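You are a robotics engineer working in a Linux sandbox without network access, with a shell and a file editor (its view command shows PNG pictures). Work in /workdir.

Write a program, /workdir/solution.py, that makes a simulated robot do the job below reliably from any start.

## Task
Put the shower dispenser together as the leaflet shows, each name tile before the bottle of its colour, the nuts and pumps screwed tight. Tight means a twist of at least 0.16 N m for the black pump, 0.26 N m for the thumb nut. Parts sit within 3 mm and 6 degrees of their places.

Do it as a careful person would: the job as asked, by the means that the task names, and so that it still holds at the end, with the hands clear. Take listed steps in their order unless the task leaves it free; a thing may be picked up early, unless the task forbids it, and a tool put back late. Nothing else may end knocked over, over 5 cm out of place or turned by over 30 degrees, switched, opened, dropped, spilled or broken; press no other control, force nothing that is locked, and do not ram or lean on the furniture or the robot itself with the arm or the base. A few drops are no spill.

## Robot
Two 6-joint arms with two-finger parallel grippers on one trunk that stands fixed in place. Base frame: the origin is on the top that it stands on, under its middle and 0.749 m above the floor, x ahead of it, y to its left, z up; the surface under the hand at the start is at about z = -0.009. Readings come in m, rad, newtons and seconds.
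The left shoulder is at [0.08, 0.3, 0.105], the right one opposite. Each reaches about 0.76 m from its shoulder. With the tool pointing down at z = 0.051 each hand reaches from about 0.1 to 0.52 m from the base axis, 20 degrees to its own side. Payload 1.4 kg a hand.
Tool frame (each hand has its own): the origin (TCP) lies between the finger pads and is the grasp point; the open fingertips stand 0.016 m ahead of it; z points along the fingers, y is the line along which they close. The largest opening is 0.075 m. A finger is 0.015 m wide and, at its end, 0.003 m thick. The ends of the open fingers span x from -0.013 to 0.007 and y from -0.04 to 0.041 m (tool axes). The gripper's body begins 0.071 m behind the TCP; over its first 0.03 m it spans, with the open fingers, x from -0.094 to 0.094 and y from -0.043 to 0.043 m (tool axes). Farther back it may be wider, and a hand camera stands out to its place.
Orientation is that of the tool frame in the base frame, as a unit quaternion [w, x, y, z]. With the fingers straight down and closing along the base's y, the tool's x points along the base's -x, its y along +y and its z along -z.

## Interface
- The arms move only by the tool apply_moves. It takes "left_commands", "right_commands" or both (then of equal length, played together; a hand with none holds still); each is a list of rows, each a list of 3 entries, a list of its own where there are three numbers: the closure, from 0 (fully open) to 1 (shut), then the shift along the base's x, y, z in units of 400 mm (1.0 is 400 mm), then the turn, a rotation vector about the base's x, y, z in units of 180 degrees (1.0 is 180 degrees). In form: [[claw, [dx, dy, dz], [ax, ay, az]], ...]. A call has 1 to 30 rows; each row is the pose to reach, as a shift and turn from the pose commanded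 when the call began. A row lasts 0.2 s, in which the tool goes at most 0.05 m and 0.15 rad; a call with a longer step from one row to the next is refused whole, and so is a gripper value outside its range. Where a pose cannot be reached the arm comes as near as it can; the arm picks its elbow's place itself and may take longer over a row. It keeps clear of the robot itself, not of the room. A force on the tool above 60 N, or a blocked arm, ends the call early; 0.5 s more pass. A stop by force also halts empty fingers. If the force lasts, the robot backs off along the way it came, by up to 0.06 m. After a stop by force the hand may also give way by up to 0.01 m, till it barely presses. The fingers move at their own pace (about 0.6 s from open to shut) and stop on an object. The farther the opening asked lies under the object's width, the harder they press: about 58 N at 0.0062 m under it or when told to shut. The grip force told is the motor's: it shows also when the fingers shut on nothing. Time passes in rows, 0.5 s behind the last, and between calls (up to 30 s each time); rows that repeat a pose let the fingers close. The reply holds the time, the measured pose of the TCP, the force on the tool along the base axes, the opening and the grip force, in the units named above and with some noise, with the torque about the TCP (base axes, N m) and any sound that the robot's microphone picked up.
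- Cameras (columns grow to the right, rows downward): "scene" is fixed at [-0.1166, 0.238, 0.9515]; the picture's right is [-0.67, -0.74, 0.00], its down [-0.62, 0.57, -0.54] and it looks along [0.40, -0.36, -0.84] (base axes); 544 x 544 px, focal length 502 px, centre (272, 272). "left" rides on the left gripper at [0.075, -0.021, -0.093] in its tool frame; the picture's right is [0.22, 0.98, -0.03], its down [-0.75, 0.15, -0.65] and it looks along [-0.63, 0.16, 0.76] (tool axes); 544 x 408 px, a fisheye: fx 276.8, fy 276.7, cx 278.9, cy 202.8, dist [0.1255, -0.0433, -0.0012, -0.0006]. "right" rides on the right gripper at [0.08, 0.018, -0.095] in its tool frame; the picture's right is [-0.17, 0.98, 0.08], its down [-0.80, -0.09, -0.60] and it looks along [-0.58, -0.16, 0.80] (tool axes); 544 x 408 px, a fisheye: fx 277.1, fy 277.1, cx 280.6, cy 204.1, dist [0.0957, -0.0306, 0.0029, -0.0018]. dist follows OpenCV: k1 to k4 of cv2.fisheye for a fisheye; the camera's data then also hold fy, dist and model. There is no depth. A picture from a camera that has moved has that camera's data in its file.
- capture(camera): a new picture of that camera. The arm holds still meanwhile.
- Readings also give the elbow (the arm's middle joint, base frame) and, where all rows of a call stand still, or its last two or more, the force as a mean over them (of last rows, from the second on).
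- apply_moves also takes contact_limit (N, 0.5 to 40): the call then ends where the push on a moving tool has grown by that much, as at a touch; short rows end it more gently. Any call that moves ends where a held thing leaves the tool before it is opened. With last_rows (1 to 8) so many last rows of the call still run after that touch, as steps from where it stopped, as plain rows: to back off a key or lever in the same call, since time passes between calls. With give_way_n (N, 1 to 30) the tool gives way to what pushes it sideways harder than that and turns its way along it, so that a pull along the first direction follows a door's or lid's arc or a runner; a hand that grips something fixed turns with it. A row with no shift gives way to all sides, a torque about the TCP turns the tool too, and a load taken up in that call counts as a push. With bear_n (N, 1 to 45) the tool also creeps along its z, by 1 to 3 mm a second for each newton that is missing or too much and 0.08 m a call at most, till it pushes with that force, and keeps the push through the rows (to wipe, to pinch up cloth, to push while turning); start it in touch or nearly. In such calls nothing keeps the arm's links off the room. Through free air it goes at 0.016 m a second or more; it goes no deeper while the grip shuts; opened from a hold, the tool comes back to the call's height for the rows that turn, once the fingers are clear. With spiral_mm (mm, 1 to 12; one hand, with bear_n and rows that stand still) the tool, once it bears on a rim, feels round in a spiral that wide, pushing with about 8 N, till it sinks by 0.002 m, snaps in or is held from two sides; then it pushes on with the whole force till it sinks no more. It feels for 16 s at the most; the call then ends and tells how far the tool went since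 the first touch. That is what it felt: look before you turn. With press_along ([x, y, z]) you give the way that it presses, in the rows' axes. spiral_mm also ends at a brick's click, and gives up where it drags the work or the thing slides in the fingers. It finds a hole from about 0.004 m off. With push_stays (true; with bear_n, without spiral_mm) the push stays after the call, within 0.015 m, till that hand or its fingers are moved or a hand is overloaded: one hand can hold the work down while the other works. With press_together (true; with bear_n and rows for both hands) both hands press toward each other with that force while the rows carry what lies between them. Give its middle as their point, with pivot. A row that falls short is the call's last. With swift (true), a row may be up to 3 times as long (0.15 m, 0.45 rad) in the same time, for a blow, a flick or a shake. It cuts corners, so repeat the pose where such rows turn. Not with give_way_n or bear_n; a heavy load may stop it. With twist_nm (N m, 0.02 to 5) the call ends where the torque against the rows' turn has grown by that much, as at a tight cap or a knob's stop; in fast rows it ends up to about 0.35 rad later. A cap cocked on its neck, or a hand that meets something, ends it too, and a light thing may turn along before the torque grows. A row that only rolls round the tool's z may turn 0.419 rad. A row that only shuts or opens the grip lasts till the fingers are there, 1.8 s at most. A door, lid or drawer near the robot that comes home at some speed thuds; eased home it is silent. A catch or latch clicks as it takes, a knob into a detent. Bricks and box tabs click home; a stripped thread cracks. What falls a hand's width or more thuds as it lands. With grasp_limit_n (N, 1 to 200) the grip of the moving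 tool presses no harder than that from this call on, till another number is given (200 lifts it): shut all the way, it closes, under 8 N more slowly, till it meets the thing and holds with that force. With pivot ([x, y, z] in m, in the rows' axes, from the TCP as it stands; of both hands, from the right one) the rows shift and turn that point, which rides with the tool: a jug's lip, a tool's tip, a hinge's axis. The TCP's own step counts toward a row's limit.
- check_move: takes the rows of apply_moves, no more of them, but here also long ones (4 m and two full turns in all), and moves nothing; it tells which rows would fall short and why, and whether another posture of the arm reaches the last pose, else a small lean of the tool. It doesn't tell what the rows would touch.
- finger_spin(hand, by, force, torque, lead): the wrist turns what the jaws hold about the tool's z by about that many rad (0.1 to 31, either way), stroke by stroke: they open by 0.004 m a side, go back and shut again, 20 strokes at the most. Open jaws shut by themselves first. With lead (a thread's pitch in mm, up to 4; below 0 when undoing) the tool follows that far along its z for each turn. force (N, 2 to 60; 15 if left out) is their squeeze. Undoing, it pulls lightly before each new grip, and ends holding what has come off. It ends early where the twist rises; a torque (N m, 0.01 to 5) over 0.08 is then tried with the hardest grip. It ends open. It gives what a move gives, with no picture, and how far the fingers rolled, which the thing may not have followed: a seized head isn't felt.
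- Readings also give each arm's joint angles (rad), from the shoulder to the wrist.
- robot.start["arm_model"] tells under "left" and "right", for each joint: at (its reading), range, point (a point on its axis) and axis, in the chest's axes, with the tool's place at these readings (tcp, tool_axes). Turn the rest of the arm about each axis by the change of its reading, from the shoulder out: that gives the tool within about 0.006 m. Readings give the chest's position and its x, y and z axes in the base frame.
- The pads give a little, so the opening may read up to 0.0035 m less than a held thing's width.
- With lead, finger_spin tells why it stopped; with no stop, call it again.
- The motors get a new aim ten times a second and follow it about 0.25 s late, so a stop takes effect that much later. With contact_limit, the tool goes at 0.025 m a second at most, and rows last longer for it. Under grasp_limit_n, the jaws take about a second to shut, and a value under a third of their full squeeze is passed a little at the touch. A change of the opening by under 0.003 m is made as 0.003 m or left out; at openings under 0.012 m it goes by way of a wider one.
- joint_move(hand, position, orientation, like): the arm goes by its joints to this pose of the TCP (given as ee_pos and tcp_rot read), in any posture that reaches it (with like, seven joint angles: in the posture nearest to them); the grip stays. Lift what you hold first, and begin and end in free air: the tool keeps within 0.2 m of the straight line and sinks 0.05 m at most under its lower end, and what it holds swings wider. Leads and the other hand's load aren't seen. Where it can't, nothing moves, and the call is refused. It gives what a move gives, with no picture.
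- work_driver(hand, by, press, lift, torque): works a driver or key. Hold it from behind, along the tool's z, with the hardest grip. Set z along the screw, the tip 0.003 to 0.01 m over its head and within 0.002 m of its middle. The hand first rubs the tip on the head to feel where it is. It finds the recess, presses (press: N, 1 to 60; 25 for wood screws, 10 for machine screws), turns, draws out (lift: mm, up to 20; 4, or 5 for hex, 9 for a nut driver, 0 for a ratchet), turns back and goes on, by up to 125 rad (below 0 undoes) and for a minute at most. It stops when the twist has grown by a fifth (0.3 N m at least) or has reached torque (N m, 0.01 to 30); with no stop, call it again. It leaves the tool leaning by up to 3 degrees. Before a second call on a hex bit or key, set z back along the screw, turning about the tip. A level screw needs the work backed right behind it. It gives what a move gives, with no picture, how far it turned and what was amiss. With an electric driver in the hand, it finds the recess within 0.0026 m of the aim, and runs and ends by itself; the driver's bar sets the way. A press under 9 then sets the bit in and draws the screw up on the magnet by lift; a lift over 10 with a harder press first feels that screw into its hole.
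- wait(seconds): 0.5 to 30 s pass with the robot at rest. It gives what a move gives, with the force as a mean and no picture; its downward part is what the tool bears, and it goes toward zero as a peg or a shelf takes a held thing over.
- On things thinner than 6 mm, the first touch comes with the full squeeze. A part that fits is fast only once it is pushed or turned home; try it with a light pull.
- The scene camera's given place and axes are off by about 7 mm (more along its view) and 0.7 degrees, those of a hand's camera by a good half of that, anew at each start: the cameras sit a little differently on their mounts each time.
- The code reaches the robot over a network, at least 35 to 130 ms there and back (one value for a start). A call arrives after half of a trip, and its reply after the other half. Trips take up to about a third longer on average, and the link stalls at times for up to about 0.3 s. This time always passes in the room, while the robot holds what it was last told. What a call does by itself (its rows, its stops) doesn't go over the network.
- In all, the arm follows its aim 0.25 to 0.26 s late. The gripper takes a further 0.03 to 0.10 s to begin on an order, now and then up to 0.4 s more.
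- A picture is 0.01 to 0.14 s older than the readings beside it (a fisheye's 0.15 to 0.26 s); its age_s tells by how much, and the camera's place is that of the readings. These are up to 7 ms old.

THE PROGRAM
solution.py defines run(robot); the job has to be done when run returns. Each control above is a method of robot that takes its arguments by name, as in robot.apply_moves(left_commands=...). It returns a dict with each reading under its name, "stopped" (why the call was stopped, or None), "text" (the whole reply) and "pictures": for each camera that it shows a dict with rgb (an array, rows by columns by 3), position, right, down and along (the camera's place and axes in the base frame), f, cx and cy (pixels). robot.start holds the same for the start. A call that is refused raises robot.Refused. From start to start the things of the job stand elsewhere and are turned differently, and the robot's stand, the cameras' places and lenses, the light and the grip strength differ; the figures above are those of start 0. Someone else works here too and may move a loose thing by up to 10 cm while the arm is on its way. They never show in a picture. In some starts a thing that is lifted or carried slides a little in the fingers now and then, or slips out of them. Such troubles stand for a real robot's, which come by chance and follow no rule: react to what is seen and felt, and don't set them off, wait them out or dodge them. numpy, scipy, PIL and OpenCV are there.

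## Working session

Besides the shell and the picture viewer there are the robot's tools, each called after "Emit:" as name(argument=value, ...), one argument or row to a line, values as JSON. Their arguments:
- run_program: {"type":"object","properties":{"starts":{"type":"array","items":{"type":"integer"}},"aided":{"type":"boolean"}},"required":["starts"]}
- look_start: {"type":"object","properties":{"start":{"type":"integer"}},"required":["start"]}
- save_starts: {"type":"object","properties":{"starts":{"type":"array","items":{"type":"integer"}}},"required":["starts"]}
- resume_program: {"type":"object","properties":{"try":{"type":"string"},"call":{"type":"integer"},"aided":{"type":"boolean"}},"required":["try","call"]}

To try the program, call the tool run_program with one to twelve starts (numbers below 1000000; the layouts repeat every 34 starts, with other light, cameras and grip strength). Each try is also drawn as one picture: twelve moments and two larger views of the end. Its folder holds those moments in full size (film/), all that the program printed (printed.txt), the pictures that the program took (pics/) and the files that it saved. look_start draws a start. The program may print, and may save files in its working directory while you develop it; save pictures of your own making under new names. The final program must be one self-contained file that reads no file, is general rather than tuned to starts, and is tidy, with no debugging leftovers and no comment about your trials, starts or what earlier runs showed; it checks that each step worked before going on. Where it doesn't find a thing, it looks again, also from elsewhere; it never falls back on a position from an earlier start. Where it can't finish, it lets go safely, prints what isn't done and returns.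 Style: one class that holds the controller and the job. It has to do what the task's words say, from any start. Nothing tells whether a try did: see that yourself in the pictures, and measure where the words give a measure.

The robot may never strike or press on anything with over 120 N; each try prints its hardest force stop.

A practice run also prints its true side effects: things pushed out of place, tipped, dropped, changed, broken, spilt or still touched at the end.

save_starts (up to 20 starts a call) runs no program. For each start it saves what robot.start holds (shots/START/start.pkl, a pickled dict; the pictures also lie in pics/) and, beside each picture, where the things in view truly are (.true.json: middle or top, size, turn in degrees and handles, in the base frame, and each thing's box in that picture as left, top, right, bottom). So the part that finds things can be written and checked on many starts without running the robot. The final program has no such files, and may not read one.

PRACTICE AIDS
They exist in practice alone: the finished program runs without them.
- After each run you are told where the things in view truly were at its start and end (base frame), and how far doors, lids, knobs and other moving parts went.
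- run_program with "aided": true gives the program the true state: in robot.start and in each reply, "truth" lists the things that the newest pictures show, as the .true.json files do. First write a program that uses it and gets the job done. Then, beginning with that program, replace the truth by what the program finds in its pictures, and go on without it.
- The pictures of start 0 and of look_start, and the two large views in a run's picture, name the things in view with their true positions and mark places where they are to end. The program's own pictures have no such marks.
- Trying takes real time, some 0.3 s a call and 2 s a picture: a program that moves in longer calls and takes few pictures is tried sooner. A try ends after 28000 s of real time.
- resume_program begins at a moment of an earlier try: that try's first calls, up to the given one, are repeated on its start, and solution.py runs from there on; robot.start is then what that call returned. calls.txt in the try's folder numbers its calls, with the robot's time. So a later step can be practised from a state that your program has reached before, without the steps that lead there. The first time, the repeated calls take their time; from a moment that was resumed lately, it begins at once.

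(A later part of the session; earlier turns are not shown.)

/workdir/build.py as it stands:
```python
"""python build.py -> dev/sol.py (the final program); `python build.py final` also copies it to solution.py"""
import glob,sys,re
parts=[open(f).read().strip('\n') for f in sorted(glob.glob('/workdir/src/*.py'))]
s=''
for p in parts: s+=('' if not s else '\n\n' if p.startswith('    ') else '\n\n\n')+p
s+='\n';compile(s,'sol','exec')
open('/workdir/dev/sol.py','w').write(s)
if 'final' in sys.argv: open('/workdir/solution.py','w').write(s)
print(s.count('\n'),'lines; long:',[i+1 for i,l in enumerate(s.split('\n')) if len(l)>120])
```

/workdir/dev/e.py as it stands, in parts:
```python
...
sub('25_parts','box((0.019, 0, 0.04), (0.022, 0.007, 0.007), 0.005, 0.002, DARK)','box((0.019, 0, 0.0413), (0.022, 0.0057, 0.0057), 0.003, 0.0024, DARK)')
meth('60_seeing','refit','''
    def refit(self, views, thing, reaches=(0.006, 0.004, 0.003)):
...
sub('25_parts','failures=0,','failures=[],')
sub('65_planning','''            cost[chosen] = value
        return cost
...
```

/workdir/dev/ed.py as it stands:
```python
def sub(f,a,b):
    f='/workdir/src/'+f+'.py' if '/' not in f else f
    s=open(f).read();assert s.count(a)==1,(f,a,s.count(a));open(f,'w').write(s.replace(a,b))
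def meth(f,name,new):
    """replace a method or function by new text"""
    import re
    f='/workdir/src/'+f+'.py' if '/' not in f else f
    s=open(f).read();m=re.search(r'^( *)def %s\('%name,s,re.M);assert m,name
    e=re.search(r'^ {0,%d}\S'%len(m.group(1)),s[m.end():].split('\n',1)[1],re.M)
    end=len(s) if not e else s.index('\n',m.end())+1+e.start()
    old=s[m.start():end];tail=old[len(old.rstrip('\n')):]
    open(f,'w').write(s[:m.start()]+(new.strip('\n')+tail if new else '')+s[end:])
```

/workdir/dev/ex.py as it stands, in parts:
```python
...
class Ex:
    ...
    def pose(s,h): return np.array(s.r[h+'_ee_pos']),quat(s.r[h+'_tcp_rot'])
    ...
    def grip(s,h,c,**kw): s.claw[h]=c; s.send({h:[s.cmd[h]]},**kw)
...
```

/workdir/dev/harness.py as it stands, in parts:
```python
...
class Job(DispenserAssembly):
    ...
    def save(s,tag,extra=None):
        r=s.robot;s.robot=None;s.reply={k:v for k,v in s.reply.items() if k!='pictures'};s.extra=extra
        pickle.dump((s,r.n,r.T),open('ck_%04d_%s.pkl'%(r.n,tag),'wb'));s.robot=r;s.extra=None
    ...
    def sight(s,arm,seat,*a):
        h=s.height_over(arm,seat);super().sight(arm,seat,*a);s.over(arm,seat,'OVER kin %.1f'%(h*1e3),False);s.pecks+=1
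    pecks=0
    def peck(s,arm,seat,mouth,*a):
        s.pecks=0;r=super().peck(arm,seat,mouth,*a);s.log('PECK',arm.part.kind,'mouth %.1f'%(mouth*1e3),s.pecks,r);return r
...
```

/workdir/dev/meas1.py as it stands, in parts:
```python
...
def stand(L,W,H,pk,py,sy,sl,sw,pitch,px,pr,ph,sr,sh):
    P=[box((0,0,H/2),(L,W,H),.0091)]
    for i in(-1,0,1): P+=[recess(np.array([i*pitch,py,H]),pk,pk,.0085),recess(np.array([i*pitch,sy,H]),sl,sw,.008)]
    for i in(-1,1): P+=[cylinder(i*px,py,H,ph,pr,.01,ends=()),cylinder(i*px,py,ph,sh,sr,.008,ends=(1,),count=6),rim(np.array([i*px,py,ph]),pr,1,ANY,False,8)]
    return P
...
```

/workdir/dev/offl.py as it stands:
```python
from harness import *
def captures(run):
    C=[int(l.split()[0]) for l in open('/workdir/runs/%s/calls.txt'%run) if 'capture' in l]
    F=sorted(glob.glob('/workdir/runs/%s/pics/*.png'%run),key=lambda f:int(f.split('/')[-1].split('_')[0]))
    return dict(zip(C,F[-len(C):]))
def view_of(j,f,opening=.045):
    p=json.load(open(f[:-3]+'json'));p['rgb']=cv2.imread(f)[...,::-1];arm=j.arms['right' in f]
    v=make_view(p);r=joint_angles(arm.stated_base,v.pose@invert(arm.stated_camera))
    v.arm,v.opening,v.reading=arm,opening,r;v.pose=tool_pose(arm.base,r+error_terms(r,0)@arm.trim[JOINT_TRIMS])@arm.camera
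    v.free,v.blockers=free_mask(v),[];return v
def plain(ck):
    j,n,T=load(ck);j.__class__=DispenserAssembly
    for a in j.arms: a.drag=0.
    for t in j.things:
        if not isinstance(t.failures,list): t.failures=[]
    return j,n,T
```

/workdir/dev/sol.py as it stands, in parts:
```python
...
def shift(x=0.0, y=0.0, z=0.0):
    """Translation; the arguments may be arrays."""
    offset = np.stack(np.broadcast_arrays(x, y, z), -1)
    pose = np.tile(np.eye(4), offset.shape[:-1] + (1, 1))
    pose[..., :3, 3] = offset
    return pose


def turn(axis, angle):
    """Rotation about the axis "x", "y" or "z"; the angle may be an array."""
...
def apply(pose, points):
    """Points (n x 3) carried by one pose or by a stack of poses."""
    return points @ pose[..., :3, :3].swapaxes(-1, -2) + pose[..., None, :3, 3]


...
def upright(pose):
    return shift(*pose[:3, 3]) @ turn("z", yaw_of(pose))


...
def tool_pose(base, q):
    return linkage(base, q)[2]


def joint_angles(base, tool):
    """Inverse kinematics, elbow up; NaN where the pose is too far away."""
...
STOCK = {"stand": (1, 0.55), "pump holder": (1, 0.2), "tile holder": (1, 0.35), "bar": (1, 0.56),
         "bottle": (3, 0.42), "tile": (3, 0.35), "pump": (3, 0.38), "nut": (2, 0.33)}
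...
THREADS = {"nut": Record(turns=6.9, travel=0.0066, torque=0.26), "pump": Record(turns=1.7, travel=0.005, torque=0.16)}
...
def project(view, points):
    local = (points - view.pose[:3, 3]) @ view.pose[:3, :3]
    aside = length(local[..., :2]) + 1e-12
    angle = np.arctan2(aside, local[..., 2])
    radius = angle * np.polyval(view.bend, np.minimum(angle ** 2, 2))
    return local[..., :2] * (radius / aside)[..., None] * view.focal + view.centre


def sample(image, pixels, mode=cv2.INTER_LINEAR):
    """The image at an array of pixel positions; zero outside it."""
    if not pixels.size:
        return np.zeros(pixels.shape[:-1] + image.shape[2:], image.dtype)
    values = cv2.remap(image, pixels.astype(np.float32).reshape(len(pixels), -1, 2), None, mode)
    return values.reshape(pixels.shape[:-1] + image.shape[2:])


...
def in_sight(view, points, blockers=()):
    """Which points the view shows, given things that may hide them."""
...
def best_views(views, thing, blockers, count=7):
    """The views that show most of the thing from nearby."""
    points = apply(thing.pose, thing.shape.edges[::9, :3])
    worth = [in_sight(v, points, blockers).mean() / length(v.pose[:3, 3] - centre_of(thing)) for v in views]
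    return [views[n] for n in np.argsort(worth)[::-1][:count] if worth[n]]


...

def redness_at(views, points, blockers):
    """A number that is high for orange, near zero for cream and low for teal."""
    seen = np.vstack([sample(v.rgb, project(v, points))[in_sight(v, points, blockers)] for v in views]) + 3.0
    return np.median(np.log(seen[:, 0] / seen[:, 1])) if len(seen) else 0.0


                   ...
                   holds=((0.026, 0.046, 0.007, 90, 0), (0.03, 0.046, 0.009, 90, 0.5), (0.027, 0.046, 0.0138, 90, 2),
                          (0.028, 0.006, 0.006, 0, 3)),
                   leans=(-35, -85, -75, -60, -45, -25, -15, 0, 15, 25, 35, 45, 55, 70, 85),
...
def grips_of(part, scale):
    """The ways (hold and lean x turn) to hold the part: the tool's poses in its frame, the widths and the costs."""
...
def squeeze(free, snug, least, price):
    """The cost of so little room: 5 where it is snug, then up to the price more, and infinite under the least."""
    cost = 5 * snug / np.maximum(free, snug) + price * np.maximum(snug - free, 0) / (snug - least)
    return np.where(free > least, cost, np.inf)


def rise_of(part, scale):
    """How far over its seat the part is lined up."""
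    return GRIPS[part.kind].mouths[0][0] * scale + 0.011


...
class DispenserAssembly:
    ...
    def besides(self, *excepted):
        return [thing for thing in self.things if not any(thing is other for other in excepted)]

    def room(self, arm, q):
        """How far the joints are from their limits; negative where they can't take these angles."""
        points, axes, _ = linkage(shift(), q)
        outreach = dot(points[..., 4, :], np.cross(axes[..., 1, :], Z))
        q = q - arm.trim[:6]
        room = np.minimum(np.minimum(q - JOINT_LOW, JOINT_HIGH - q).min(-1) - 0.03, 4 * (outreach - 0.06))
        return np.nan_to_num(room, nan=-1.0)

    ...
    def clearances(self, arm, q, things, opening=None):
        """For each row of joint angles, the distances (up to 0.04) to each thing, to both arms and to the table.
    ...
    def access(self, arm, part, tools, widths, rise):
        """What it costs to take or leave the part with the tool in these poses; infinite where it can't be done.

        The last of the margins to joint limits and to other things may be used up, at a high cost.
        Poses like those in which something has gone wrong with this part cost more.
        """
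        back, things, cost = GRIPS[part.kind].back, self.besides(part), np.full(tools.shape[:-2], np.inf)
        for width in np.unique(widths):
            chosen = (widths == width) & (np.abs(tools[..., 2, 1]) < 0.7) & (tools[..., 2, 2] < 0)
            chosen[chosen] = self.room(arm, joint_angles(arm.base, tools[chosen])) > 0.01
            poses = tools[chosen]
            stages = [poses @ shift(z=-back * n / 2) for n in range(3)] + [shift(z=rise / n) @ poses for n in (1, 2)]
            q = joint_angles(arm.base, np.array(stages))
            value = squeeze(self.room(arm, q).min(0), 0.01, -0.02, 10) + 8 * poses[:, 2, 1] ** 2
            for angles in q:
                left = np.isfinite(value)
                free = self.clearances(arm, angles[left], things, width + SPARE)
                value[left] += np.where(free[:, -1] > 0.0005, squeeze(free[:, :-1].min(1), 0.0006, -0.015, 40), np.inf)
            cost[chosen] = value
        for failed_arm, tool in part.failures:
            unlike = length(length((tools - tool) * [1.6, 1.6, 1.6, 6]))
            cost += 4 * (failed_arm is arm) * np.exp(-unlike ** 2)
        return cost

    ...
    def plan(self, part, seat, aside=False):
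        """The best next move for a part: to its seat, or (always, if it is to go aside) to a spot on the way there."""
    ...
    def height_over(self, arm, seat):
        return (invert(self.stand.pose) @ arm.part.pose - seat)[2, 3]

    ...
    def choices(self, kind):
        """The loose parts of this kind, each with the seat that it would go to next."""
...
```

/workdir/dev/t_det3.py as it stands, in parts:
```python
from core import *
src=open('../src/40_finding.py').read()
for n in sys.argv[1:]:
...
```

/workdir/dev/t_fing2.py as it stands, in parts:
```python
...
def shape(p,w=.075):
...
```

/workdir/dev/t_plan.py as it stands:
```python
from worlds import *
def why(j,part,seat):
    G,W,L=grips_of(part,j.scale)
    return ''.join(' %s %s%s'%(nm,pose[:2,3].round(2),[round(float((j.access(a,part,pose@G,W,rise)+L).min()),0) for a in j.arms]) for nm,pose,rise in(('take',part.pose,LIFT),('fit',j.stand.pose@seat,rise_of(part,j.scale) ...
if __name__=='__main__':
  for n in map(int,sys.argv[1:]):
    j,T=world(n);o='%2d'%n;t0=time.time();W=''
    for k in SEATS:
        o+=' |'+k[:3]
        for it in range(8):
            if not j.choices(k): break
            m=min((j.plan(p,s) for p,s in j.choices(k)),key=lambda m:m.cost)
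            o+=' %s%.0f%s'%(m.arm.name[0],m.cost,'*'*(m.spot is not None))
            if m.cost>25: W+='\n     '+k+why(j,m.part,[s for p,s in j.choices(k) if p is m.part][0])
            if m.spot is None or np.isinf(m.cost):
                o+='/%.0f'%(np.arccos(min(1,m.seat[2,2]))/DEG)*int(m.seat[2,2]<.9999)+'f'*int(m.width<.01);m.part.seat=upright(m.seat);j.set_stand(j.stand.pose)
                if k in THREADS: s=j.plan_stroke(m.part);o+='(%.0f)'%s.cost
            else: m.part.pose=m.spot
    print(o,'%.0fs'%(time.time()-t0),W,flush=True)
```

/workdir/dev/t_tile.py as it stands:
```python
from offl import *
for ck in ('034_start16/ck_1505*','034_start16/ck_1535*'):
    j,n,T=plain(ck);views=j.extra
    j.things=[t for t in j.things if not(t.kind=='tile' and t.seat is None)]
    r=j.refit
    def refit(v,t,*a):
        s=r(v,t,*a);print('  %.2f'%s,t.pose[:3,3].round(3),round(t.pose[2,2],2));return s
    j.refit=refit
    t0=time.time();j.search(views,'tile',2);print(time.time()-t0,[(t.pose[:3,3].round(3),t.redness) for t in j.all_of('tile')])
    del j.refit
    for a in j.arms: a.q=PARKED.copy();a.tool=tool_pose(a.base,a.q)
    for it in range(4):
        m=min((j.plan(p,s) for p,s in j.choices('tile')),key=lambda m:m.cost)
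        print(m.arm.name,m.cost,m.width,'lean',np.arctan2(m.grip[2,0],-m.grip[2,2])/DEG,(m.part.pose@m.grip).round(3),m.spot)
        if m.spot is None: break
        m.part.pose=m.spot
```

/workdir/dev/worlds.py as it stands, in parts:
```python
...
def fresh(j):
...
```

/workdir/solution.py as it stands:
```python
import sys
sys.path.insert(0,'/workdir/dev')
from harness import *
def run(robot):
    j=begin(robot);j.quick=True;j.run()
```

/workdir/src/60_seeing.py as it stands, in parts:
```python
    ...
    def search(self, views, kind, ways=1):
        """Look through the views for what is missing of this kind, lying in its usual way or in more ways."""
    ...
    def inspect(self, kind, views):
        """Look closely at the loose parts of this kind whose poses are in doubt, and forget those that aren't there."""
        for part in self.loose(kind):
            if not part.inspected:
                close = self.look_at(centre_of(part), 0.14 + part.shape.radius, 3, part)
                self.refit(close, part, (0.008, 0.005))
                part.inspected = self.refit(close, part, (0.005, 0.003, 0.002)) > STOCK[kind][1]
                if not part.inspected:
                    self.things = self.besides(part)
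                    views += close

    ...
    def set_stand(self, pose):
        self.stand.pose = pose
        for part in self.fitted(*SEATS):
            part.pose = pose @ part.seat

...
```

View /workdir/v/a.jpg

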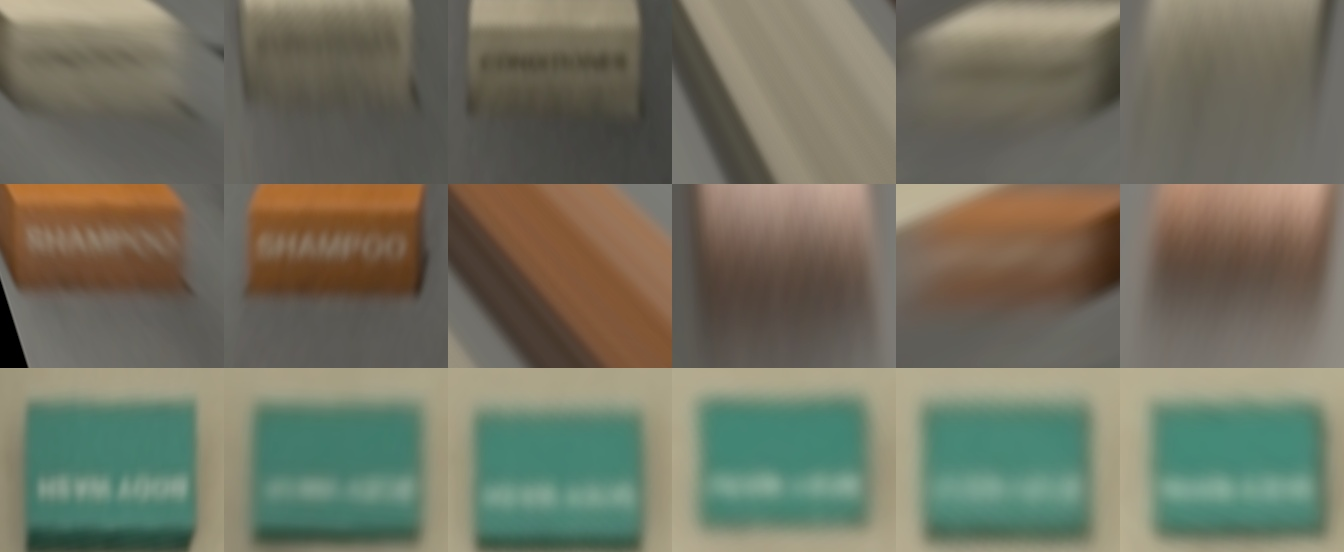

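```bash
cd /workdir/dev && python - <<'E'
from ed import *
meth('40_finding','redness_at','''
def colours_at(views, points, blockers):
    seen = [sample(view.rgb, project(view, points))[in_sight(view, points, blockers)] for view in views]
    return np.vstack(seen + [(0, 0, 0)]) + 3.0


def name_up(views, tile, blockers):
    """The pose of a tile that lies flat, turned round if its lettering is not in its upper half."""
    stripes = np.linspace((-0.7, 1, 0), (0.7, 1, 0), 9) + np.outer((0.26, 0.5, 0.74), Z)[:, None]
    low, middle, high = (colours_at(views, apply(tile.pose, s * tile.shape.high), blockers).mean() for s in stripes)
    turned = abs(low - middle) > abs(high - middle)
    return tile.pose @ shift(z=tile.shape.high[2] * turned) @ turn("y", np.pi * turned)


def redness_at(views, points, blockers):
    """A number that is high for orange, near zero for cream and low for teal."""
    red, green, _ = colours_at(views, points, blockers).T
    return np.median(np.log(red / green))
''')
sub('60_seeing','''                part.inspected = self.refit(close, part, (0.005, 0.003, 0.002)) > STOCK[kind][1]
''','''                part.inspected = self.refit(close, part, (0.005, 0.003, 0.002)) > STOCK[kind][1] - 0.03
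                if kind == "tile" and part.pose[2, 2] < 0.5:
                    part.pose = name_up(close, part, self.besides(part))
''')
sub('45_grips','''                          (0.028, 0.006, 0.006, 0, 3)),''','''                          (0.028, 0.006, 0.006, 0, 3), (0.026, 0.046, 0.016, 90, 6)),''')
sub('65_planning','''                value[left] += np.where(free[:, -1] > 0.0005, squeeze(free[:, :-1].min(1), 0.0006, -0.015, 40), np.inf)
''','''                value[left] += squeeze(free[:, :-1].min(1), 0.0006, -0.015, 40)
                value[left] += np.where(free[:, -1] > 0.0005, 0, squeeze(free[:, -1], 0.0005, -0.002, 10))
''')
E
cd .. && python build.py && cd dev && python t_tile.py | grep -v '^  0\.'
```

```text
1840 lines; long: []
1.939201831817627 [(array([0.276, 0.179, 0.015]), np.float64(0.09898183354885098)), (array([0.255, 0.246, 0.015]), np.float64(0.4589537930591505)), (array([0.368, 0.611, 0.004]), np.float64(-0.4774657135864455))]
left 15.252595792059829 0.043251518350726735 lean 54.99999999999998 [[-0.433 -0.85   0.301  0.35 ]
 [-0.697  0.527  0.486  0.581]
 [-0.572  0.001 -0.82   0.016]
 [ 0.     0.     0.     1.   ]] None
2.1715781688690186 [(array([0.276, 0.179, 0.015]), np.float64(0.09898183354885098)), (array([0.255, 0.246, 0.015]), np.float64(0.4589537930591505)), (array([0.351, 0.584, 0.004]), np.float64(-0.8661663446915865))]
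left inf 0.043251518350726735 lean -35.00000000000002 [[-0.307  0.847 -0.434  0.367]
 [-0.489 -0.532 -0.692  0.609]
 [-0.816 -0.     0.578 -0.002]
 [ 0.     0.     0.     1.   ]] None
```

```bash
cd /workdir/dev && ls ../runs/034_start3/ck_*take* ../runs/034_start4/ck_*take* && cat > t_ck.py <<'E'
from offl import *
from worlds import fresh
ck,kind=sys.argv[1:3]
j,n,T=plain(ck);fresh(j)
for a in j.arms: a.q=PARKED.copy();a.tool=tool_pose(a.base,a.q)
for it in range(8):
    if not j.choices(kind): break
    t0=time.time()
    m=min((j.plan(p,s) for p,s in j.choices(kind)),key=lambda m:m.cost)
    print(m.part.pose[:3,3].round(3),'up %.2f'%m.part.pose[2,2],m.arm.name,'cost %.1f'%m.cost,'w %.0f'%(m.width*1e3),'lean %.0f'%(np.arctan2(m.grip[2,0],-m.grip[2,2])/DEG),None if m.spot is None else (m.spot[:3,3].round(3),m.spot[2,2].round(2)),'%.1fs'%(time.time()-t0))
    if m.spot is None: m.part.seat=upright(m.seat);j.set_stand(j.stand.pose)
    else: m.part.pose=m.spot
E
python t_ck.py '034_start3/ck_0686*' bottle; python t_ck.py '034_start4/ck_0194*' bottle
```

```text
../runs/034_start3/ck_0140_take.pkl
../runs/034_start3/ck_0164_take.pkl
../runs/034_start3/ck_0197_take.pkl
../runs/034_start3/ck_0686_take.pkl
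../runs/034_start3/ck_0700_take.pkl
../runs/034_start4/ck_0133_take.pkl
../runs/034_start4/ck_0156_take.pkl
../runs/034_start4/ck_0194_take.pkl
../runs/034_start4/ck_0217_take.pkl
../runs/034_start4/ck_0246_take.pkl
[0.427 0.327 0.025] up -0.00 left cost 10.8 w 50 lean -85 (array([0.473, 0.427, 0.025]), np.float64(-0.0)) 0.5s
[0.473 0.427 0.025] up -0.00 left cost 3.2 w 50 lean 45 None 0.1s
[0.124 0.38  0.   ] up 1.00 left cost 42.7 w 47 lean 15 (array([ 0.136, -0.053,  0.   ]), np.float64(1.0)) 0.8s
[ 0.136 -0.053  0.   ] up 1.00 left cost 1.8 w 47 lean -10 None 0.1s
```

```bash
cd /workdir/dev && cat > t_tile3.py <<'E'
from offl import *
from worlds import fresh
j,n,T=plain('034_start16/ck_1535*');views=j.extra;fresh(j)
j.things=[t for t in j.things if not(t.kind=='tile' and t.seat is None)]
j.search(views,'tile',2)
for a in j.arms: a.q=PARKED.copy();a.tool=tool_pose(a.base,a.q)
p,s=j.choices('tile')[0]
print(p.pose[:3,3],name_up(best_views(views,p,j.besides(p),3),p,j.besides(p))[:3,3])
G,W,L=grips_of(p,j.scale)
np.set_printoptions(precision=0,linewidth=200)
print(L[:,0].reshape(5,-1))
print(j.access(j.arms[0],p,p.pose@G,W,LIFT).min(1).reshape(5,-1))
print(j.access(j.arms[0],p,j.stand.pose@s@G,W,rise_of(p,j.scale)).min(1).reshape(5,-1))
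print([j.plan(p,s).cost for _ in range(3)])
E
python t_tile3.py
```

```text
[0.351 0.584 0.004] [0.368 0.611 0.004]
[[0. 1. 0. 0. 0. 0. 0. 0. 0. 0. 0. 0. 0. 0. 1.]
 [0. 1. 1. 1. 1. 1. 1. 1. 1. 1. 0. 1. 1. 1. 1.]
 [2. 3. 2. 2. 2. 2. 2. 2. 2. 2. 2. 2. 2. 2. 3.]
 [3. 4. 4. 3. 3. 3. 3. 3. 3. 3. 3. 3. 3. 3. 4.]
 [6. 7. 6. 6. 6. 6. 6. 6. 6. 6. 6. 6. 6. 6. 7.]]
[[inf inf inf inf inf inf inf inf inf inf inf inf inf inf inf]
 [inf inf inf inf inf inf inf inf inf inf inf inf inf inf inf]
 [inf inf inf inf inf inf inf inf inf inf inf inf inf inf inf]
 [inf inf inf inf inf inf inf inf inf inf inf inf inf inf inf]
 [inf inf inf inf inf inf inf inf inf inf inf inf inf inf inf]]
[[  2.  inf  inf  inf   2.  42.  inf  17.  34.   2.   2.   2.  11.  inf  inf]
 [  1.  inf  inf   6.   1.  29.  inf   3.  17.   1.   1.   1.   1.  inf  inf]
 [  1.  inf  inf   8.   1.  18.  inf   3.  13.   1.   1.   1.   1.  inf  inf]
 [ 67.  inf  inf  inf 105.  56.  53.  51.  67.  inf  inf  inf  inf  inf  inf]
 [  1.  inf  inf   7.   1.  14.  inf   2.   9.   1.   1.   1.   1.  inf  inf]]
[np.float64(inf), np.float64(inf), np.float64(inf)]
```

```bash
cd /workdir/dev && cat >> t_tile3.py <<'E'
np.set_printoptions(precision=3,linewidth=200,suppress=True)
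a=j.arms[0]
for way in (61,74,73,72):
  for t in (0,1):
    tool=p.pose@G[way,t];q=joint_angles(a.base,tool);print(way,t,tool[:3,2],q,j.room(a,q))
    if j.room(a,q)>0: print(j.clearances(a,q[None],j.besides(p),W[way,0]+SPARE))
print([t.kind for t in j.besides(p)])
E
python t_tile3.py | tail -14
```

```text
 [  1.  inf  inf   8.   1.  18.  inf   3.  13.   1.   1.   1.   1.  inf  inf]
 [ 67.  inf  inf  inf 105.  56.  53.  51.  67.  inf  inf  inf  inf  inf  inf]
 [  1.  inf  inf   7.   1.  14.  inf   2.   9.   1.   1.   1.   1.  inf  inf]]
[np.float64(inf), np.float64(inf), np.float64(inf)]
61 0 [-0.044 -0.07   0.997] [ 0.827    nan    nan    nan  0.029 -2.961] -1.0
61 1 [-0.049 -0.078 -0.996] [ 0.818  1.009  0.815  1.422  0.003 -0.193] 0.09843570471055266
[[0.04  0.04  0.04  0.04  0.04  0.04  0.04  0.04  0.04  0.04  0.04  0.04  0.04  0.04  0.04  0.04  0.04  0.04  0.04  0.04  0.04  0.04  0.04  0.003]]
74 0 [-0.049 -0.078 -0.996] [0.778 0.612 1.481 1.154 0.008 2.909] -0.8066872800338409
74 1 [-0.044 -0.07   0.997] [0.79    nan   nan   nan 0.032 0.219] -1.0
73 0 [-0.184 -0.293 -0.938] [0.803 0.912 0.981 1.611 0.058 2.942] -0.8394852718475099
73 1 [-0.179 -0.286  0.941] [0.813   nan   nan   nan 0.079 0.181] -1.0
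72 0 [-0.307 -0.489 -0.816] [0.822   nan   nan   nan 0.096 2.979] -1.0
72 1 [-0.303 -0.483  0.822] [0.832   nan   nan   nan 0.113 0.139] -1.0
['robot', 'robot', 'robot', 'robot', 'stand', 'walls', 'leaflet', 'pump holder', 'tile holder', 'bar', 'bottle', 'bottle', 'bottle', 'tile', 'tile', 'pump', 'pump', 'nut', 'nut', 'bar rest', 'pump']
```

```bash
cd /workdir/dev && (timeout 500 python t_plan.py 0 1 2 3 4 5 6 7 8 9 10 11 12 13 14 15 16 > /tmp/p1.txt &  timeout 500 python t_plan.py 17 18 19 20 21 22 23 24 25 26 27 28 29 30 31 32 33 > /tmp/p2.txt; wait); cat /tmp/p1.txt /tmp/p2.txt; cat ../solution.py
```

```text
 0 |bot r1 r2 l2 |bar r6 |nut r2(5) r8(6) |pum r3(6) r3(6) r8* r3(5) |til l3 r11/3f r12/3f 18s 
 1 |bot l1 l1 r3 |bar l6 |nut r2(6) r40* l2(5) |pum r7* l3(5) r14* r3(5) r15* r3(7) |til l2 l2 l5 55s 
     nut take [ 0.15 -0.33][inf, 36.0] fit [0.3  0.14][1.0, 1.0]
 2 |bot l1 r2 l3 |bar l5 |nut r2(6) r3(6) |pum r3(6) r3(6) r4(6) |til l3 l6* r2 l6* l2 16s 
 3 |bot r1 l1 l3 |bar r6 |nut l2(6) r3(6) |pum r4(6) r4(6) r14* r3(6) |til l2 l6* r2 l6* l2 18s 
 4 |bot l1 l2 l50* l2 |bar l6 |nut l2(6) l2(6) |pum r3(5) l3(5) l17* r5(12) |til l2 l2 l12/6f 16s 
     bottle take [0.12 0.38][45.0, inf] fit [0.35 0.21][1.0, 56.0]
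 5 |bot l1 l2 l4 |bar r6 |nut l3(6) r3(5) |pum r3(6) l3(6) r12* r3(6) |til l2 l3 l3 12s 
 6 |bot l1 l1 l2 |bar l6 |nut l2(5) l2(6) |pum r4(7) r7* l3(7) l17* l3(6) |til l4 l4 l4 21s 
 7 |bot l1 l2 l6 |bar l6 |nut l2(6) l3(6) |pum r3(5) l4(6) r15* l3(9) |til l2 l5 l11/3 16s 
 8 |bot r2 r2 r5 |bar r7 |nut r2(6) r3(6) |pum r3(5) r5(6) r16* r4(6) |til r2 r2 l10* r7/3 18s 
 9 |bot r1 r2 l4 |bar r5 |nut r2(6) l5(6) |pum r4(6) r9(6) |til r2 l3 l6* r2 12s 
10 |bot l2 l3 l2 |bar l11/2 |nut r2(6) l3(6) |pum l4(6) l7(6) r17* l4(13) |til l2 l2 l12/3f 16s 
11 |bot r1 r2 l2 |bar r6 |nut r2(6) r3(6) |pum r3(5) r5(6) r7* r4(5) |til r2 r3 r13/6f 15s 
12 |bot linf linf |bar linf |nut linf(6) linf(5) |pum linf(5) linf(6) linf(6) |til linf linf linf 51s 
     bottle take [0.44 0.37][inf, inf] fit [ 0.31 -0.12][inf, inf]
     bottle take [0.34 0.24][inf, inf] fit [ 0.31 -0.04][inf, inf]
     bar take [0.13 0.05][inf, inf] fit [ 0.31 -0.04][inf, inf]
     nut take [ 0.02 -0.17][inf, inf] fit [0.3  0.08][1.0, 1.0]
     nut take [0.39 0.02][inf, inf] fit [ 0.31 -0.17][2.0, 1.0]
     pump take [ 0.35 -0.28][inf, inf] fit [ 0.31 -0.04][1.0, 1.0]
     pump take [ 0.14 -0.45][inf, inf] fit [0.3  0.03][1.0, 1.0]
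     pump take [ 0.2  -0.41][inf, inf] fit [ 0.31 -0.12][1.0, 1.0]
     tile take [0.16 0.34][inf, inf] fit [ 0.25 -0.12][inf, inf]
     tile take [0.16 0.41][inf, inf] fit [ 0.25 -0.05][inf, inf]
     tile take [0.16 0.26][inf, inf] fit [0.25 0.03][inf, inf]
13 |bot r1 l2 r3 |bar r6 |nut r2(6) r8* r2(6) |pum r7* r3(5) r8* r4(10) r15* l3(6) |til l2 r2 l6* r2 55s 
14 |bot r1 r1 l2 |bar r6 |nut r2(6) r3(6) |pum r7(5) r7* r3(6) r10* l4(5) |til r3 r3 r13/6f 23s 
15 |bot r1 l2 l4 |bar r6 |nut r2(7) r3(6) |pum r3(5) r4(6) r7* r3(7) |til l2 l5* r2 l6* r2 21s 
16 |bot l1 l1 l2 |bar l31 |nut l2(5) l3(6) |pum l3(7) r9* l3(6) r17* r3(17) |til l3 l3 l3 24s 
     bar take [0.17 0.26][25.0, inf] fit [0.33 0.2 ][3.0, inf]
17 |bot l1 r2 r2 |bar l8 |nut r2(6) r3(6) |pum r4(6) r5(6) r17* l4(6) |til l2 r2 r13/6f 17s 
18 |bot r1 r4 r4 |bar r7 |nut r3(6) r5(6) |pum r4(6) r5(6) r6(6) |til l2 l3 r3 10s 
19 |bot l1 l2 l3 |bar l12/2 |nut l2(6) l2(6) |pum r5(8) l4(8) r13* l4(10) |til l2 l11/3f l13/6f 20s 
20 |bot l1 l2 l2 |bar l7 |nut l2(6) r2(6) |pum r5(5) l5(6) r9* l5(9) |til l5 l6* l2 l10/3 24s 
21 |bot l1 l1 l2 |bar r5 |nut r2(6) l3(6) |pum l3(6) l8* l3(5) r9* r3(8) |til l3 l4 l5 24s 
22 |bot r1 l2 r3 |bar r7 |nut r3(6) r4(6) |pum r4(6) r8* r3(8) r17* r3(12) |til l3 r3 r3 17s 
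23 |bot r1 l1 r4 |bar r6 |nut r2(6) r3(6) |pum r4(6) r4(6) r9* r4(6) |til l3 r3 l6* l2 14s 
24 |bot r1 r3 r3 |bar r9/2 |nut r2(6) r3(6) |pum r5(6) r8* r3(7) r8* r3(6) |til r2 r3 r7/3 17s 
25 |bot l1 l1 l3 |bar l7 |nut l2(6) r3(6) |pum l4(7) r3(5) r19* r3(14) |til l2 l2 l6* r2 17s 
26 |bot r1 r1 l5* r2 |bar r6 |nut r2(6) r2(6) |pum r4(6) r10* r3(6) r28* r4(10) |til r3 r13/6f r13/6f 21s 
     pump take [ 0.4  -0.31][inf, 21.0] fit [ 0.32 -0.23][1.0, 2.0]
27 |bot l1 l2 l3 |bar l6 |nut l2(6) r2(6) |pum l3(8) r4(5) r4(5) |til l3 l5 l8* l2 10s 
28 |bot r1 r1 r2 |bar r5 |nut r2(6) r3(6) |pum r3(5) r4(10) r182* l3(6) |til l3 l3 l6* r2 16s 
     pump take [ 0.55 -0.46][inf, 175.0] fit [ 0.34 -0.23][1.0, 1.0]
29 |bot l1 l2 l2 |bar l7 |nut r2(6) l2(6) |pum r13* r3(6) r15* r3(8) r10* r3(5) |til l2 l6* l2 l8* l2 34s 
30 |bot l1 l1 l2 |bar r6 |nut l2(6) r3(6) |pum r6* r3(6) r8* r3(6) r3(7) |til l5 l5 l5 34s 
31 |bot r2 l4 r6* r2 |bar r7 |nut r2(6) r9(6) |pum r5(5) r5(7) r8(6) |til r2 l6* r2 r12/3f 22s 
32 |bot l1 r1 l3 |bar r6 |nut r2(5) r4(6) |pum l4(5) l7* l3(6) r18* r4(6) |til l2 l6* l2 l6* l2 32s 
33 |bot l1 l1 r85 |bar l6 |nut r2(6) l2(6) |pum r3(6) r7* r3(5) r7* r3(6) |til l2 l2 l6* r2 31s 
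     bottle take [0.17 0.33][85.0, 84.0] fit [ 0.34 -0.04][1.0, 1.0]
import sys
sys.path.insert(0,'/workdir/dev')
from harness import *
def run(robot):
    j=begin(robot);j.quick=True;j.run()
```

```bash
cd /workdir/dev && python - <<'E'
from ed import *
sub('/workdir/dev/harness.py',"        h=s.height_over(arm,seat);super().sight(arm,seat,*a);","        h=s.height_over(arm,seat)\n        if arm.part.kind in THREADS: s.save('sight',seat)\n        super().sight(arm,seat,*a);")
E
cd ..; ls -la runs/034_start16/ck_1415_take.pkl
```

```text
-rw-r--r-- 1 agent agent 730714 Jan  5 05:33 runs/034_start16/ck_1415_take.pkl
```

Emit:
run_program(
  starts=[3,4,16,1],
  aided=true,
)

```text
start 3: the program ran to its end; ended at 2628 s after 1268 calls; force stops 0; side effects: none; picture: runs/035_start3/film.png
truly, at the start (base frame, m): orange bottle middle [0.253, 0.372, 0.063], turned 36.0 degrees; orange name tile middle [0.221, 0.277, 0.018], turned 84.0 degrees; cream bottle middle [0.438, 0.291, 0.063], turned -68.0 degrees; cream name tile middle [0.205, 0.12, 0.018], turned 84.0 degrees; teal bottle middle [0.45, -0.113, 0.063], turned 122.0 degrees; teal name tile middle [0.213, 0.198, 0.018], turned 84.0 degrees; locking bar middle [0.205, -0.089, 0.011], turned -87.0 degrees; black pump middle [0.319, -0.301, 0.023], turned -15.0 degrees; black pump middle [0.49, -0.322, 0.007], turned -18.0 degrees; black pump middle [0.174, -0.482, 0.022], turned 94.0 degrees; thumb nut middle [0.162, -0.357, 0.002], turned 13.0 degrees; thumb nut middle [0.142, -0.111, 0.002], turned -10.0 degrees; pump holder middle [0.363, -0.396, 0.046], turned -87.0 degrees; tile holder middle [0.213, 0.198, 0.002], turned -96.0 degrees; dispenser stand middle [0.322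, -0.088, 0.062], turned -86.0 degrees; leaflet middle [0.626, -0.129, 0.123], turned -90.0 degrees
truly, at the end (base frame, m): orange bottle middle [0.335, -0.009, 0.071], turned -4.0 degrees; orange name tile middle [0.277, -0.004, 0.028], turned -95.0 degrees; cream bottle middle [0.329, -0.088, 0.071], turned -5.0 degrees; cream name tile middle [0.271, -0.082, 0.028], turned 86.0 degrees; teal bottle middle [0.324, -0.165, 0.071], turned 175.0 degrees; teal name tile middle [0.265, -0.162, 0.028], turned -95.0 degrees; locking bar middle [0.329, -0.087, 0.116], turned 85.0 degrees; black pump middle [0.323, -0.173, 0.105], turned -3.0 degrees; black pump middle [0.341, -0.014, 0.105], turned 49.0 degrees; black pump middle [0.336, -0.09, 0.105], turned 72.0 degrees; thumb nut middle [0.318, -0.223, 0.132], turned 117.0 degrees; thumb nut middle [0.34, 0.049, 0.132], turned 68.0 degrees; pump holder middle [0.363, -0.396, 0.046], turned -87.0 degrees; tile holder middle [0.214, 0.197, 0.002], turned -96.0 degrees
Mishap: something keeps the fingers from the nut
Mishap: the left arm falls short
The dispenser is assembled.

start 4: the program ran to its end; ended at 568 s after 293 calls; force stops 0; side effects: none; picture: runs/035_start4/film.png
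truly, at the start (base frame, m): orange bottle middle [0.485, 0.574, 0.059], turned 154.0 degrees; orange name tile middle [0.33, 0.611, 0.016], turned 77.0 degrees; cream bottle middle [0.13, 0.378, 0.059], turned -178.0 degrees; cream name tile middle [0.295, 0.465, 0.016], turned 77.0 degrees; teal bottle middle [0.144, 0.548, 0.059], turned -144.0 degrees; teal name tile middle [0.312, 0.538, 0.016], turned 77.0 degrees; locking bar middle [0.246, 0.223, 0.009], turned 85.0 degrees; black pump middle [0.215, 0.039, 0.005], turned 48.0 degrees; black pump middle [0.488, 0.278, 0.02], turned 43.0 degrees; black pump middle [0.254, -0.115, 0.005], turned -69.0 degrees; thumb nut middle [0.125, 0.049, 0.0], turned -155.0 degrees; thumb nut middle [0.517, 0.185, 0.0], turned -7.0 degrees; dispenser stand middle [0.344, 0.208, 0.058], turned -95.0 degrees; pump holder middle [0.402, -0.128, 0.043], turned -113.0 degrees; bar rest middle [0.246, 0.223, 0.0], turned -94.0 degrees; tile holder middle [0.312, 0.538, 0.001], turned -103.0 degrees
truly, at the end (base frame, m): orange bottle middle [0.366, 0.282, 0.067], turned -5.0 degrees; orange name tile middle [0.33, 0.611, 0.016], turned 77.0 degrees; cream bottle middle [0.131, 0.38, 0.059], turned -178.0 degrees; cream name tile middle [0.295, 0.465, 0.016], turned 77.0 degrees; teal bottle middle [0.353, 0.132, 0.067], turned 85.0 degrees; teal name tile middle [0.312, 0.538, 0.016], turned 77.0 degrees; locking bar middle [0.246, 0.223, 0.009], turned 85.0 degrees; black pump middle [0.488, 0.278, 0.02], turned 43.0 degrees; thumb nut middle [0.517, 0.185, 0.0], turned -7.0 degrees; dispenser stand middle [0.344, 0.208, 0.058], turned -95.0 degrees; bar rest middle [0.246, 0.223, 0.0], turned -94.0 degrees; pump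 holder middle [0.402, -0.128, 0.043], turned -113.0 degrees
Mishap: something keeps the fingers from the bottle
Mishap: something keeps the fingers from the bottle
Mishap: something keeps the fingers from the bottle
Stopped: gave up
Not done: 1 x bottle, 1 x bar, 2 x nut, 3 x pump, 3 x tile

start 16: the program ran to its end; ended at 2977 s after 1591 calls; force stops 0; side effects: none; picture: runs/035_start16/film.png
truly, at the start (base frame, m): orange bottle middle [0.359, 0.56, 0.054], turned 99.0 degrees; orange name tile middle [0.147, 0.588, 0.014], turned -81.0 degrees; cream bottle middle [0.302, 0.501, 0.054], turned -19.0 degrees; cream name tile middle [0.158, 0.519, 0.014], turned -81.0 degrees; teal bottle middle [0.375, 0.399, 0.054], turned -2.0 degrees; teal name tile middle [0.169, 0.449, 0.014], turned 99.0 degrees; locking bar middle [0.166, 0.257, 0.008], turned 89.0 degrees; black pump middle [0.243, -0.074, 0.011], turned 165.0 degrees; black pump middle [0.367, -0.209, 0.012], turned 50.0 degrees; black pump middle [0.347, 0.04, 0.011], turned 55.0 degrees; thumb nut middle [0.049, 0.071, -0.001], turned 56.0 degrees; thumb nut middle [0.15, -0.173, -0.001], turned 77.0 degrees; dispenser stand middle [0.313, 0.189, 0.053], turned -73.0 degrees; pump holder middle [0.346, -0.09, 0.039], turned -84.0 degrees; leaflet middle [0.613, 0.187, 0.127], turned -86.0 degrees; bar rest middle [0.166, 0.257, -0.001], turned -91.0 degrees
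truly, at the end (base frame, m): orange bottle middle [0.307, 0.262, 0.062], turned 17.0 degrees; orange name tile middle [0.256, 0.246, 0.023], turned -74.0 degrees; cream bottle middle [0.326, 0.193, 0.062], turned -73.0 degrees; cream name tile middle [0.276, 0.178, 0.023], turned -73.0 degrees; teal bottle middle [0.347, 0.126, 0.062], turned -73.0 degrees; teal name tile middle [0.302, 0.109, 0.034], turned -73.0 degrees; locking bar middle [0.327, 0.195, 0.102], turned -73.0 degrees; black pump middle [0.325, 0.2, 0.092], turned -172.0 degrees; black pump middle [0.346, 0.133, 0.092], turned -170.0 degrees; black pump middle [0.306, 0.269, 0.092], turned -171.0 degrees; thumb nut middle [0.361, 0.076, 0.117], turned 15.0 degrees; thumb nut middle [0.291, 0.311, 0.117], turned 176.0 degrees; dispenser stand middle [0.312, 0.189, 0.053], turned -73.0 degrees; bar rest middle [0.166, 0.257, -0.001], turned -91.0 degrees
The dispenser is assembled.

start 1: the program ran to its end; ended at 2857 s after 1343 calls; force stops 0; side effects: none; picture: runs/035_start1/film.png
truly, at the start (base frame, m): orange bottle middle [0.548, 0.301, 0.058], turned 127.0 degrees; orange name tile middle [0.304, 0.329, 0.014], turned 58.0 degrees; cream bottle middle [0.407, -0.017, 0.058], turned 25.0 degrees; cream name tile middle [0.264, 0.264, 0.014], turned 58.0 degrees; teal bottle middle [0.153, 0.199, 0.058], turned 147.0 degrees; teal name tile middle [0.345, 0.393, 0.014], turned 58.0 degrees; locking bar middle [0.145, -0.005, 0.008], turned 84.0 degrees; black pump middle [0.293, -0.344, 0.013], turned -178.0 degrees; black pump middle [0.34, -0.464, 0.013], turned -91.0 degrees; black pump middle [0.187, -0.368, 0.018], turned -75.0 degrees; thumb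 nut middle [0.152, -0.327, -0.002], turned 18.0 degrees; thumb nut middle [0.539, -0.293, -0.002], turned -42.0 degrees; pump holder middle [0.295, -0.285, 0.041], turned -57.0 degrees; tile holder middle [0.304, 0.329, -0.001], turned -122.0 degrees; dispenser stand middle [0.281, 0.005, 0.057], turned -96.0 degrees; leaflet middle [0.616, -0.016, 0.116], turned -91.0 degrees
truly, at the end (base frame, m): orange bottle middle [0.305, 0.079, 0.066], turned -5.0 degrees; orange name tile middle [0.249, 0.085, 0.024], turned 84.0 degrees; cream bottle middle [0.298, 0.004, 0.066], turned 84.0 degrees; cream name tile middle [0.241, 0.01, 0.024], turned -96.0 degrees; teal bottle middle [0.288, -0.072, 0.066], turned 174.0 degrees; teal name tile middle [0.233, -0.065, 0.024], turned 84.0 degrees; locking bar middle [0.298, 0.004, 0.109], turned 84.0 degrees; black pump middle [0.281, -0.07, 0.098], turned -105.0 degrees; black pump middle [0.292, 0.0, 0.098], turned -54.0 degrees; black pump middle [0.298, 0.076, 0.098], turned -68.0 degrees; thumb nut middle [0.131, -0.239, -0.002], turned 15.0 degrees; thumb nut middle [0.283, -0.127, 0.126], turned 138.0 degrees; pump holder middle [0.295, -0.285, 0.041], turned -57.0 degrees; tile holder middle [0.305, 0.329, -0.001], turned -123.0 degrees
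Mishap: stopped in row 6 (right hand): the held thing left the tool; the commanded pose is now the measured one
Mishap: the left arm falls short
Mishap: the left arm falls short
Not done: 1 x nut
```

```bash
cd /workdir; for s in 3 4 16 1; do echo "== $s"; grep -E "STOCK|PECK|RETRY|SEATED|TIGHT|MISHAP|SEARCH|MOVED|FORCE|GIVEUP|END" runs/035_start$s/log.txt | cut -c1-130 | grep -v "PECK.* 1 True" | grep -v "SEATED.*\(bottle\|bar\)"; done
```

```text
== 3
117 t294 STOCK s=1.048 cpu 53 [2 1 0] stand: 5 pump holder: 5 tile holder: 2 bar: 4 bottle: 5 3 3 tile: 3 2 3 pump: 5 5 5 nut: 4 5
299 t663 MISHAP nut something keeps the fingers from the nut @ advance take
349 t757 SEATED thumb nut (-1 -1) foot 131 yaw 40 tilt 0 want foot 133
402 t862 SEATED thumb nut (-1 1) foot 131 yaw 90 tilt 0 want foot 133
484 t1036 SEATED black pump (-8 -2) foot 49 yaw -65 tilt 0 want foot 47
595 t1292 SEATED black pump (2 7) foot 42 yaw 167 tilt 0 want foot 42
595 t1292 TIGHT pump 2.34
644 t1388 SEATED black pump (-8 -1) foot 49 yaw -88 tilt 0 want foot 47
   MOVED dispenser stand (0.324, -0.087, 0.062) [0.32, -0.085, 0.062] call 741
748 t1626 SEATED black pump (5 6) foot 42 yaw 143 tilt 0 want foot 42
748 t1626 TIGHT pump 2.35
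857 t1832 PECK pump mouth 10.5 2 True
865 t1853 SEATED black pump (-4 6) foot 49 yaw 217 tilt 0 want foot 47
   MOVED dispenser stand (0.32, -0.085, 0.062) [0.314, -0.087, 0.062] call 884
985 t2122 SEATED black pump (7 2) foot 42 yaw 92 tilt 0 want foot 42
985 t2122 TIGHT pump 2.35
1041 t2223 SEATED cream tile (-0 1) foot 17 yaw 181 tilt 0 want foot 17
1049 t2241 MISHAP tile the left arm falls short @ advance take glide follow send
1103 t2350 PECK tile mouth 12.6 2 True
1110 t2362 SEATED teal tile (1 1) foot 17 yaw 0 tilt 0 want foot 17
1227 t2560 PECK tile mouth 12.6 8 False
1227 t2560 RETRY tile
1259 t2604 PECK tile mouth 12.6 2 True
1267 t2621 SEATED orange tile (0 0) foot 17 yaw 0 tilt 0 want foot 17
1268 t2628 END cpu 151 {}
== 4
113 t270 STOCK s=0.997 cpu 51 [2 1 0] stand: 6 pump holder: 5 tile holder: 7 bar: 6 bottle: 9 7 6 tile: 7 8 9 pump: 5 4 6 nut: 4 7
215 t453 MISHAP bottle something keeps the fingers from the bottle @ advance take
253 t509 MISHAP bottle something keeps the fingers from the bottle @ advance take
292 t562 MISHAP bottle something keeps the fingers from the bottle @ advance take
292 t562 GIVEUP bottle
293 t568 END cpu 62 {'bottle': 1, 'bar': 1, 'nut': 2, 'pump': 3, 'tile': 3}
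== 16
112 t276 STOCK s=0.940 cpu 54 [2 1 0] stand: 2 pump holder: 2 tile holder: 2 bar: 2 bottle: 2 2 2 tile: 2 2 3 pump: 3 2 1 nut: 2 1
330 t675 SEATED thumb nut (-1 -0) foot 119 yaw 186 tilt 0 want foot 119
386 t785 SEATED thumb nut (0 -0) foot 119 yaw -1 tilt 0 want foot 119
539 t1048 PECK pump mouth 9.4 8 False
539 t1048 RETRY pump
577 t1104 PECK pump mouth 9.4 2 True
585 t1122 SEATED black pump (-7 2) foot 44 yaw -102 tilt 0 want foot 42
687 t1349 SEATED black pump (-7 1) foot 38 yaw -98 tilt 0 want foot 38
687 t1349 TIGHT pump 1.99
751 t1478 SEATED black pump (-7 2) foot 44 yaw -102 tilt 0 want foot 42
861 t1723 SEATED black pump (-7 1) foot 38 yaw -97 tilt 0 want foot 38
861 t1723 TIGHT pump 1.99
1017 t1977 PECK pump mouth 9.4 8 False
1017 t1977 RETRY pump
1155 t2172 PECK pump mouth 9.4 8 False
1155 t2172 RETRY pump
1203 t2247 PECK pump mouth 9.4 2 True
1211 t2266 SEATED black pump (-7 0) foot 44 yaw -103 tilt 0 want foot 42
1374 t2594 SEATED black pump (-8 2) foot 38 yaw -98 tilt 0 want foot 38
1374 t2594 TIGHT pump 1.97
1432 t2698 PECK tile mouth 11.3 2 True
1439 t2715 SEATED cream tile (-0 0) foot 15 yaw 0 tilt 0 want foot 15
1529 t2866 PECK tile mouth 11.3 8 False
1529 t2866 RETRY tile
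1559 t2916 SEATED orange tile (-0 1) foot 15 yaw -1 tilt 0 want foot 15
1590 t2971 SEATED teal tile (3 5) foot 26 yaw 0 tilt 0 want foot 15
1591 t2977 END cpu 167 {}
== 1
120 t298 STOCK s=1.011 cpu 51 [2 1 0] stand: 8 pump holder: 7 tile holder: 7 bar: 7 bottle: 8 7 8 tile: 8 7 7 pump: 7 7 100 nut: 7
349 t742 SEATED thumb nut (-0 -1) foot 128 yaw 111 tilt 0 want foot 128
385 t834 SEARCH pump 3 missing 1 -> 0
400 t868 MISHAP nut stopped in row 6 (right hand): the held thing left the tool; the commanded pose is now the measured one @ adva
487 t1035 SEARCH nut 36 missing 1 -> 0
521 t1131 SEARCH nut 50 missing 1 -> 0
562 t1242 SEARCH nut 69 missing 1 -> 0
594 t1306 MISHAP nut the left arm falls short @ advance take glide follow send
618 t1366 MISHAP nut the left arm falls short @ advance take glide follow send
618 t1366 GIVEUP nut
687 t1510 SEATED black pump (-6 -3) foot 46 yaw -63 tilt 0 want foot 45
772 t1710 SEATED black pump (4 -5) foot 41 yaw 42 tilt 0 want foot 40
772 t1710 TIGHT pump 1.71
837 t1848 SEATED black pump (-7 -1) foot 46 yaw -77 tilt 0 want foot 45
937 t2065 SEATED black pump (5 -7) foot 41 yaw 28 tilt 0 want foot 40
937 t2065 TIGHT pump 1.71
1051 t2264 PECK pump mouth 10.1 8 False
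1051 t2264 RETRY pump
1099 t2342 PECK pump mouth 10.1 3 True
1108 t2366 SEATED black pump (-7 3) foot 46 yaw 246 tilt 0 want foot 45
1189 t2563 SEATED black pump (-0 -8) foot 41 yaw -9 tilt 0 want foot 40
1189 t2563 TIGHT pump 1.71
1246 t2663 PECK tile mouth 12.1 2 True
1254 t2681 SEATED orange tile (1 1) foot 16 yaw 180 tilt 0 want foot 16
1290 t2756 SEATED teal tile (-0 0) foot 16 yaw 180 tilt 0 want foot 16
1335 t2837 PECK tile mouth 12.1 3 True
1342 t2850 SEATED cream tile (0 0) foot 16 yaw 0 tilt 0 want foot 16
1343 t2856 END cpu 199 {'nut': 1}
```

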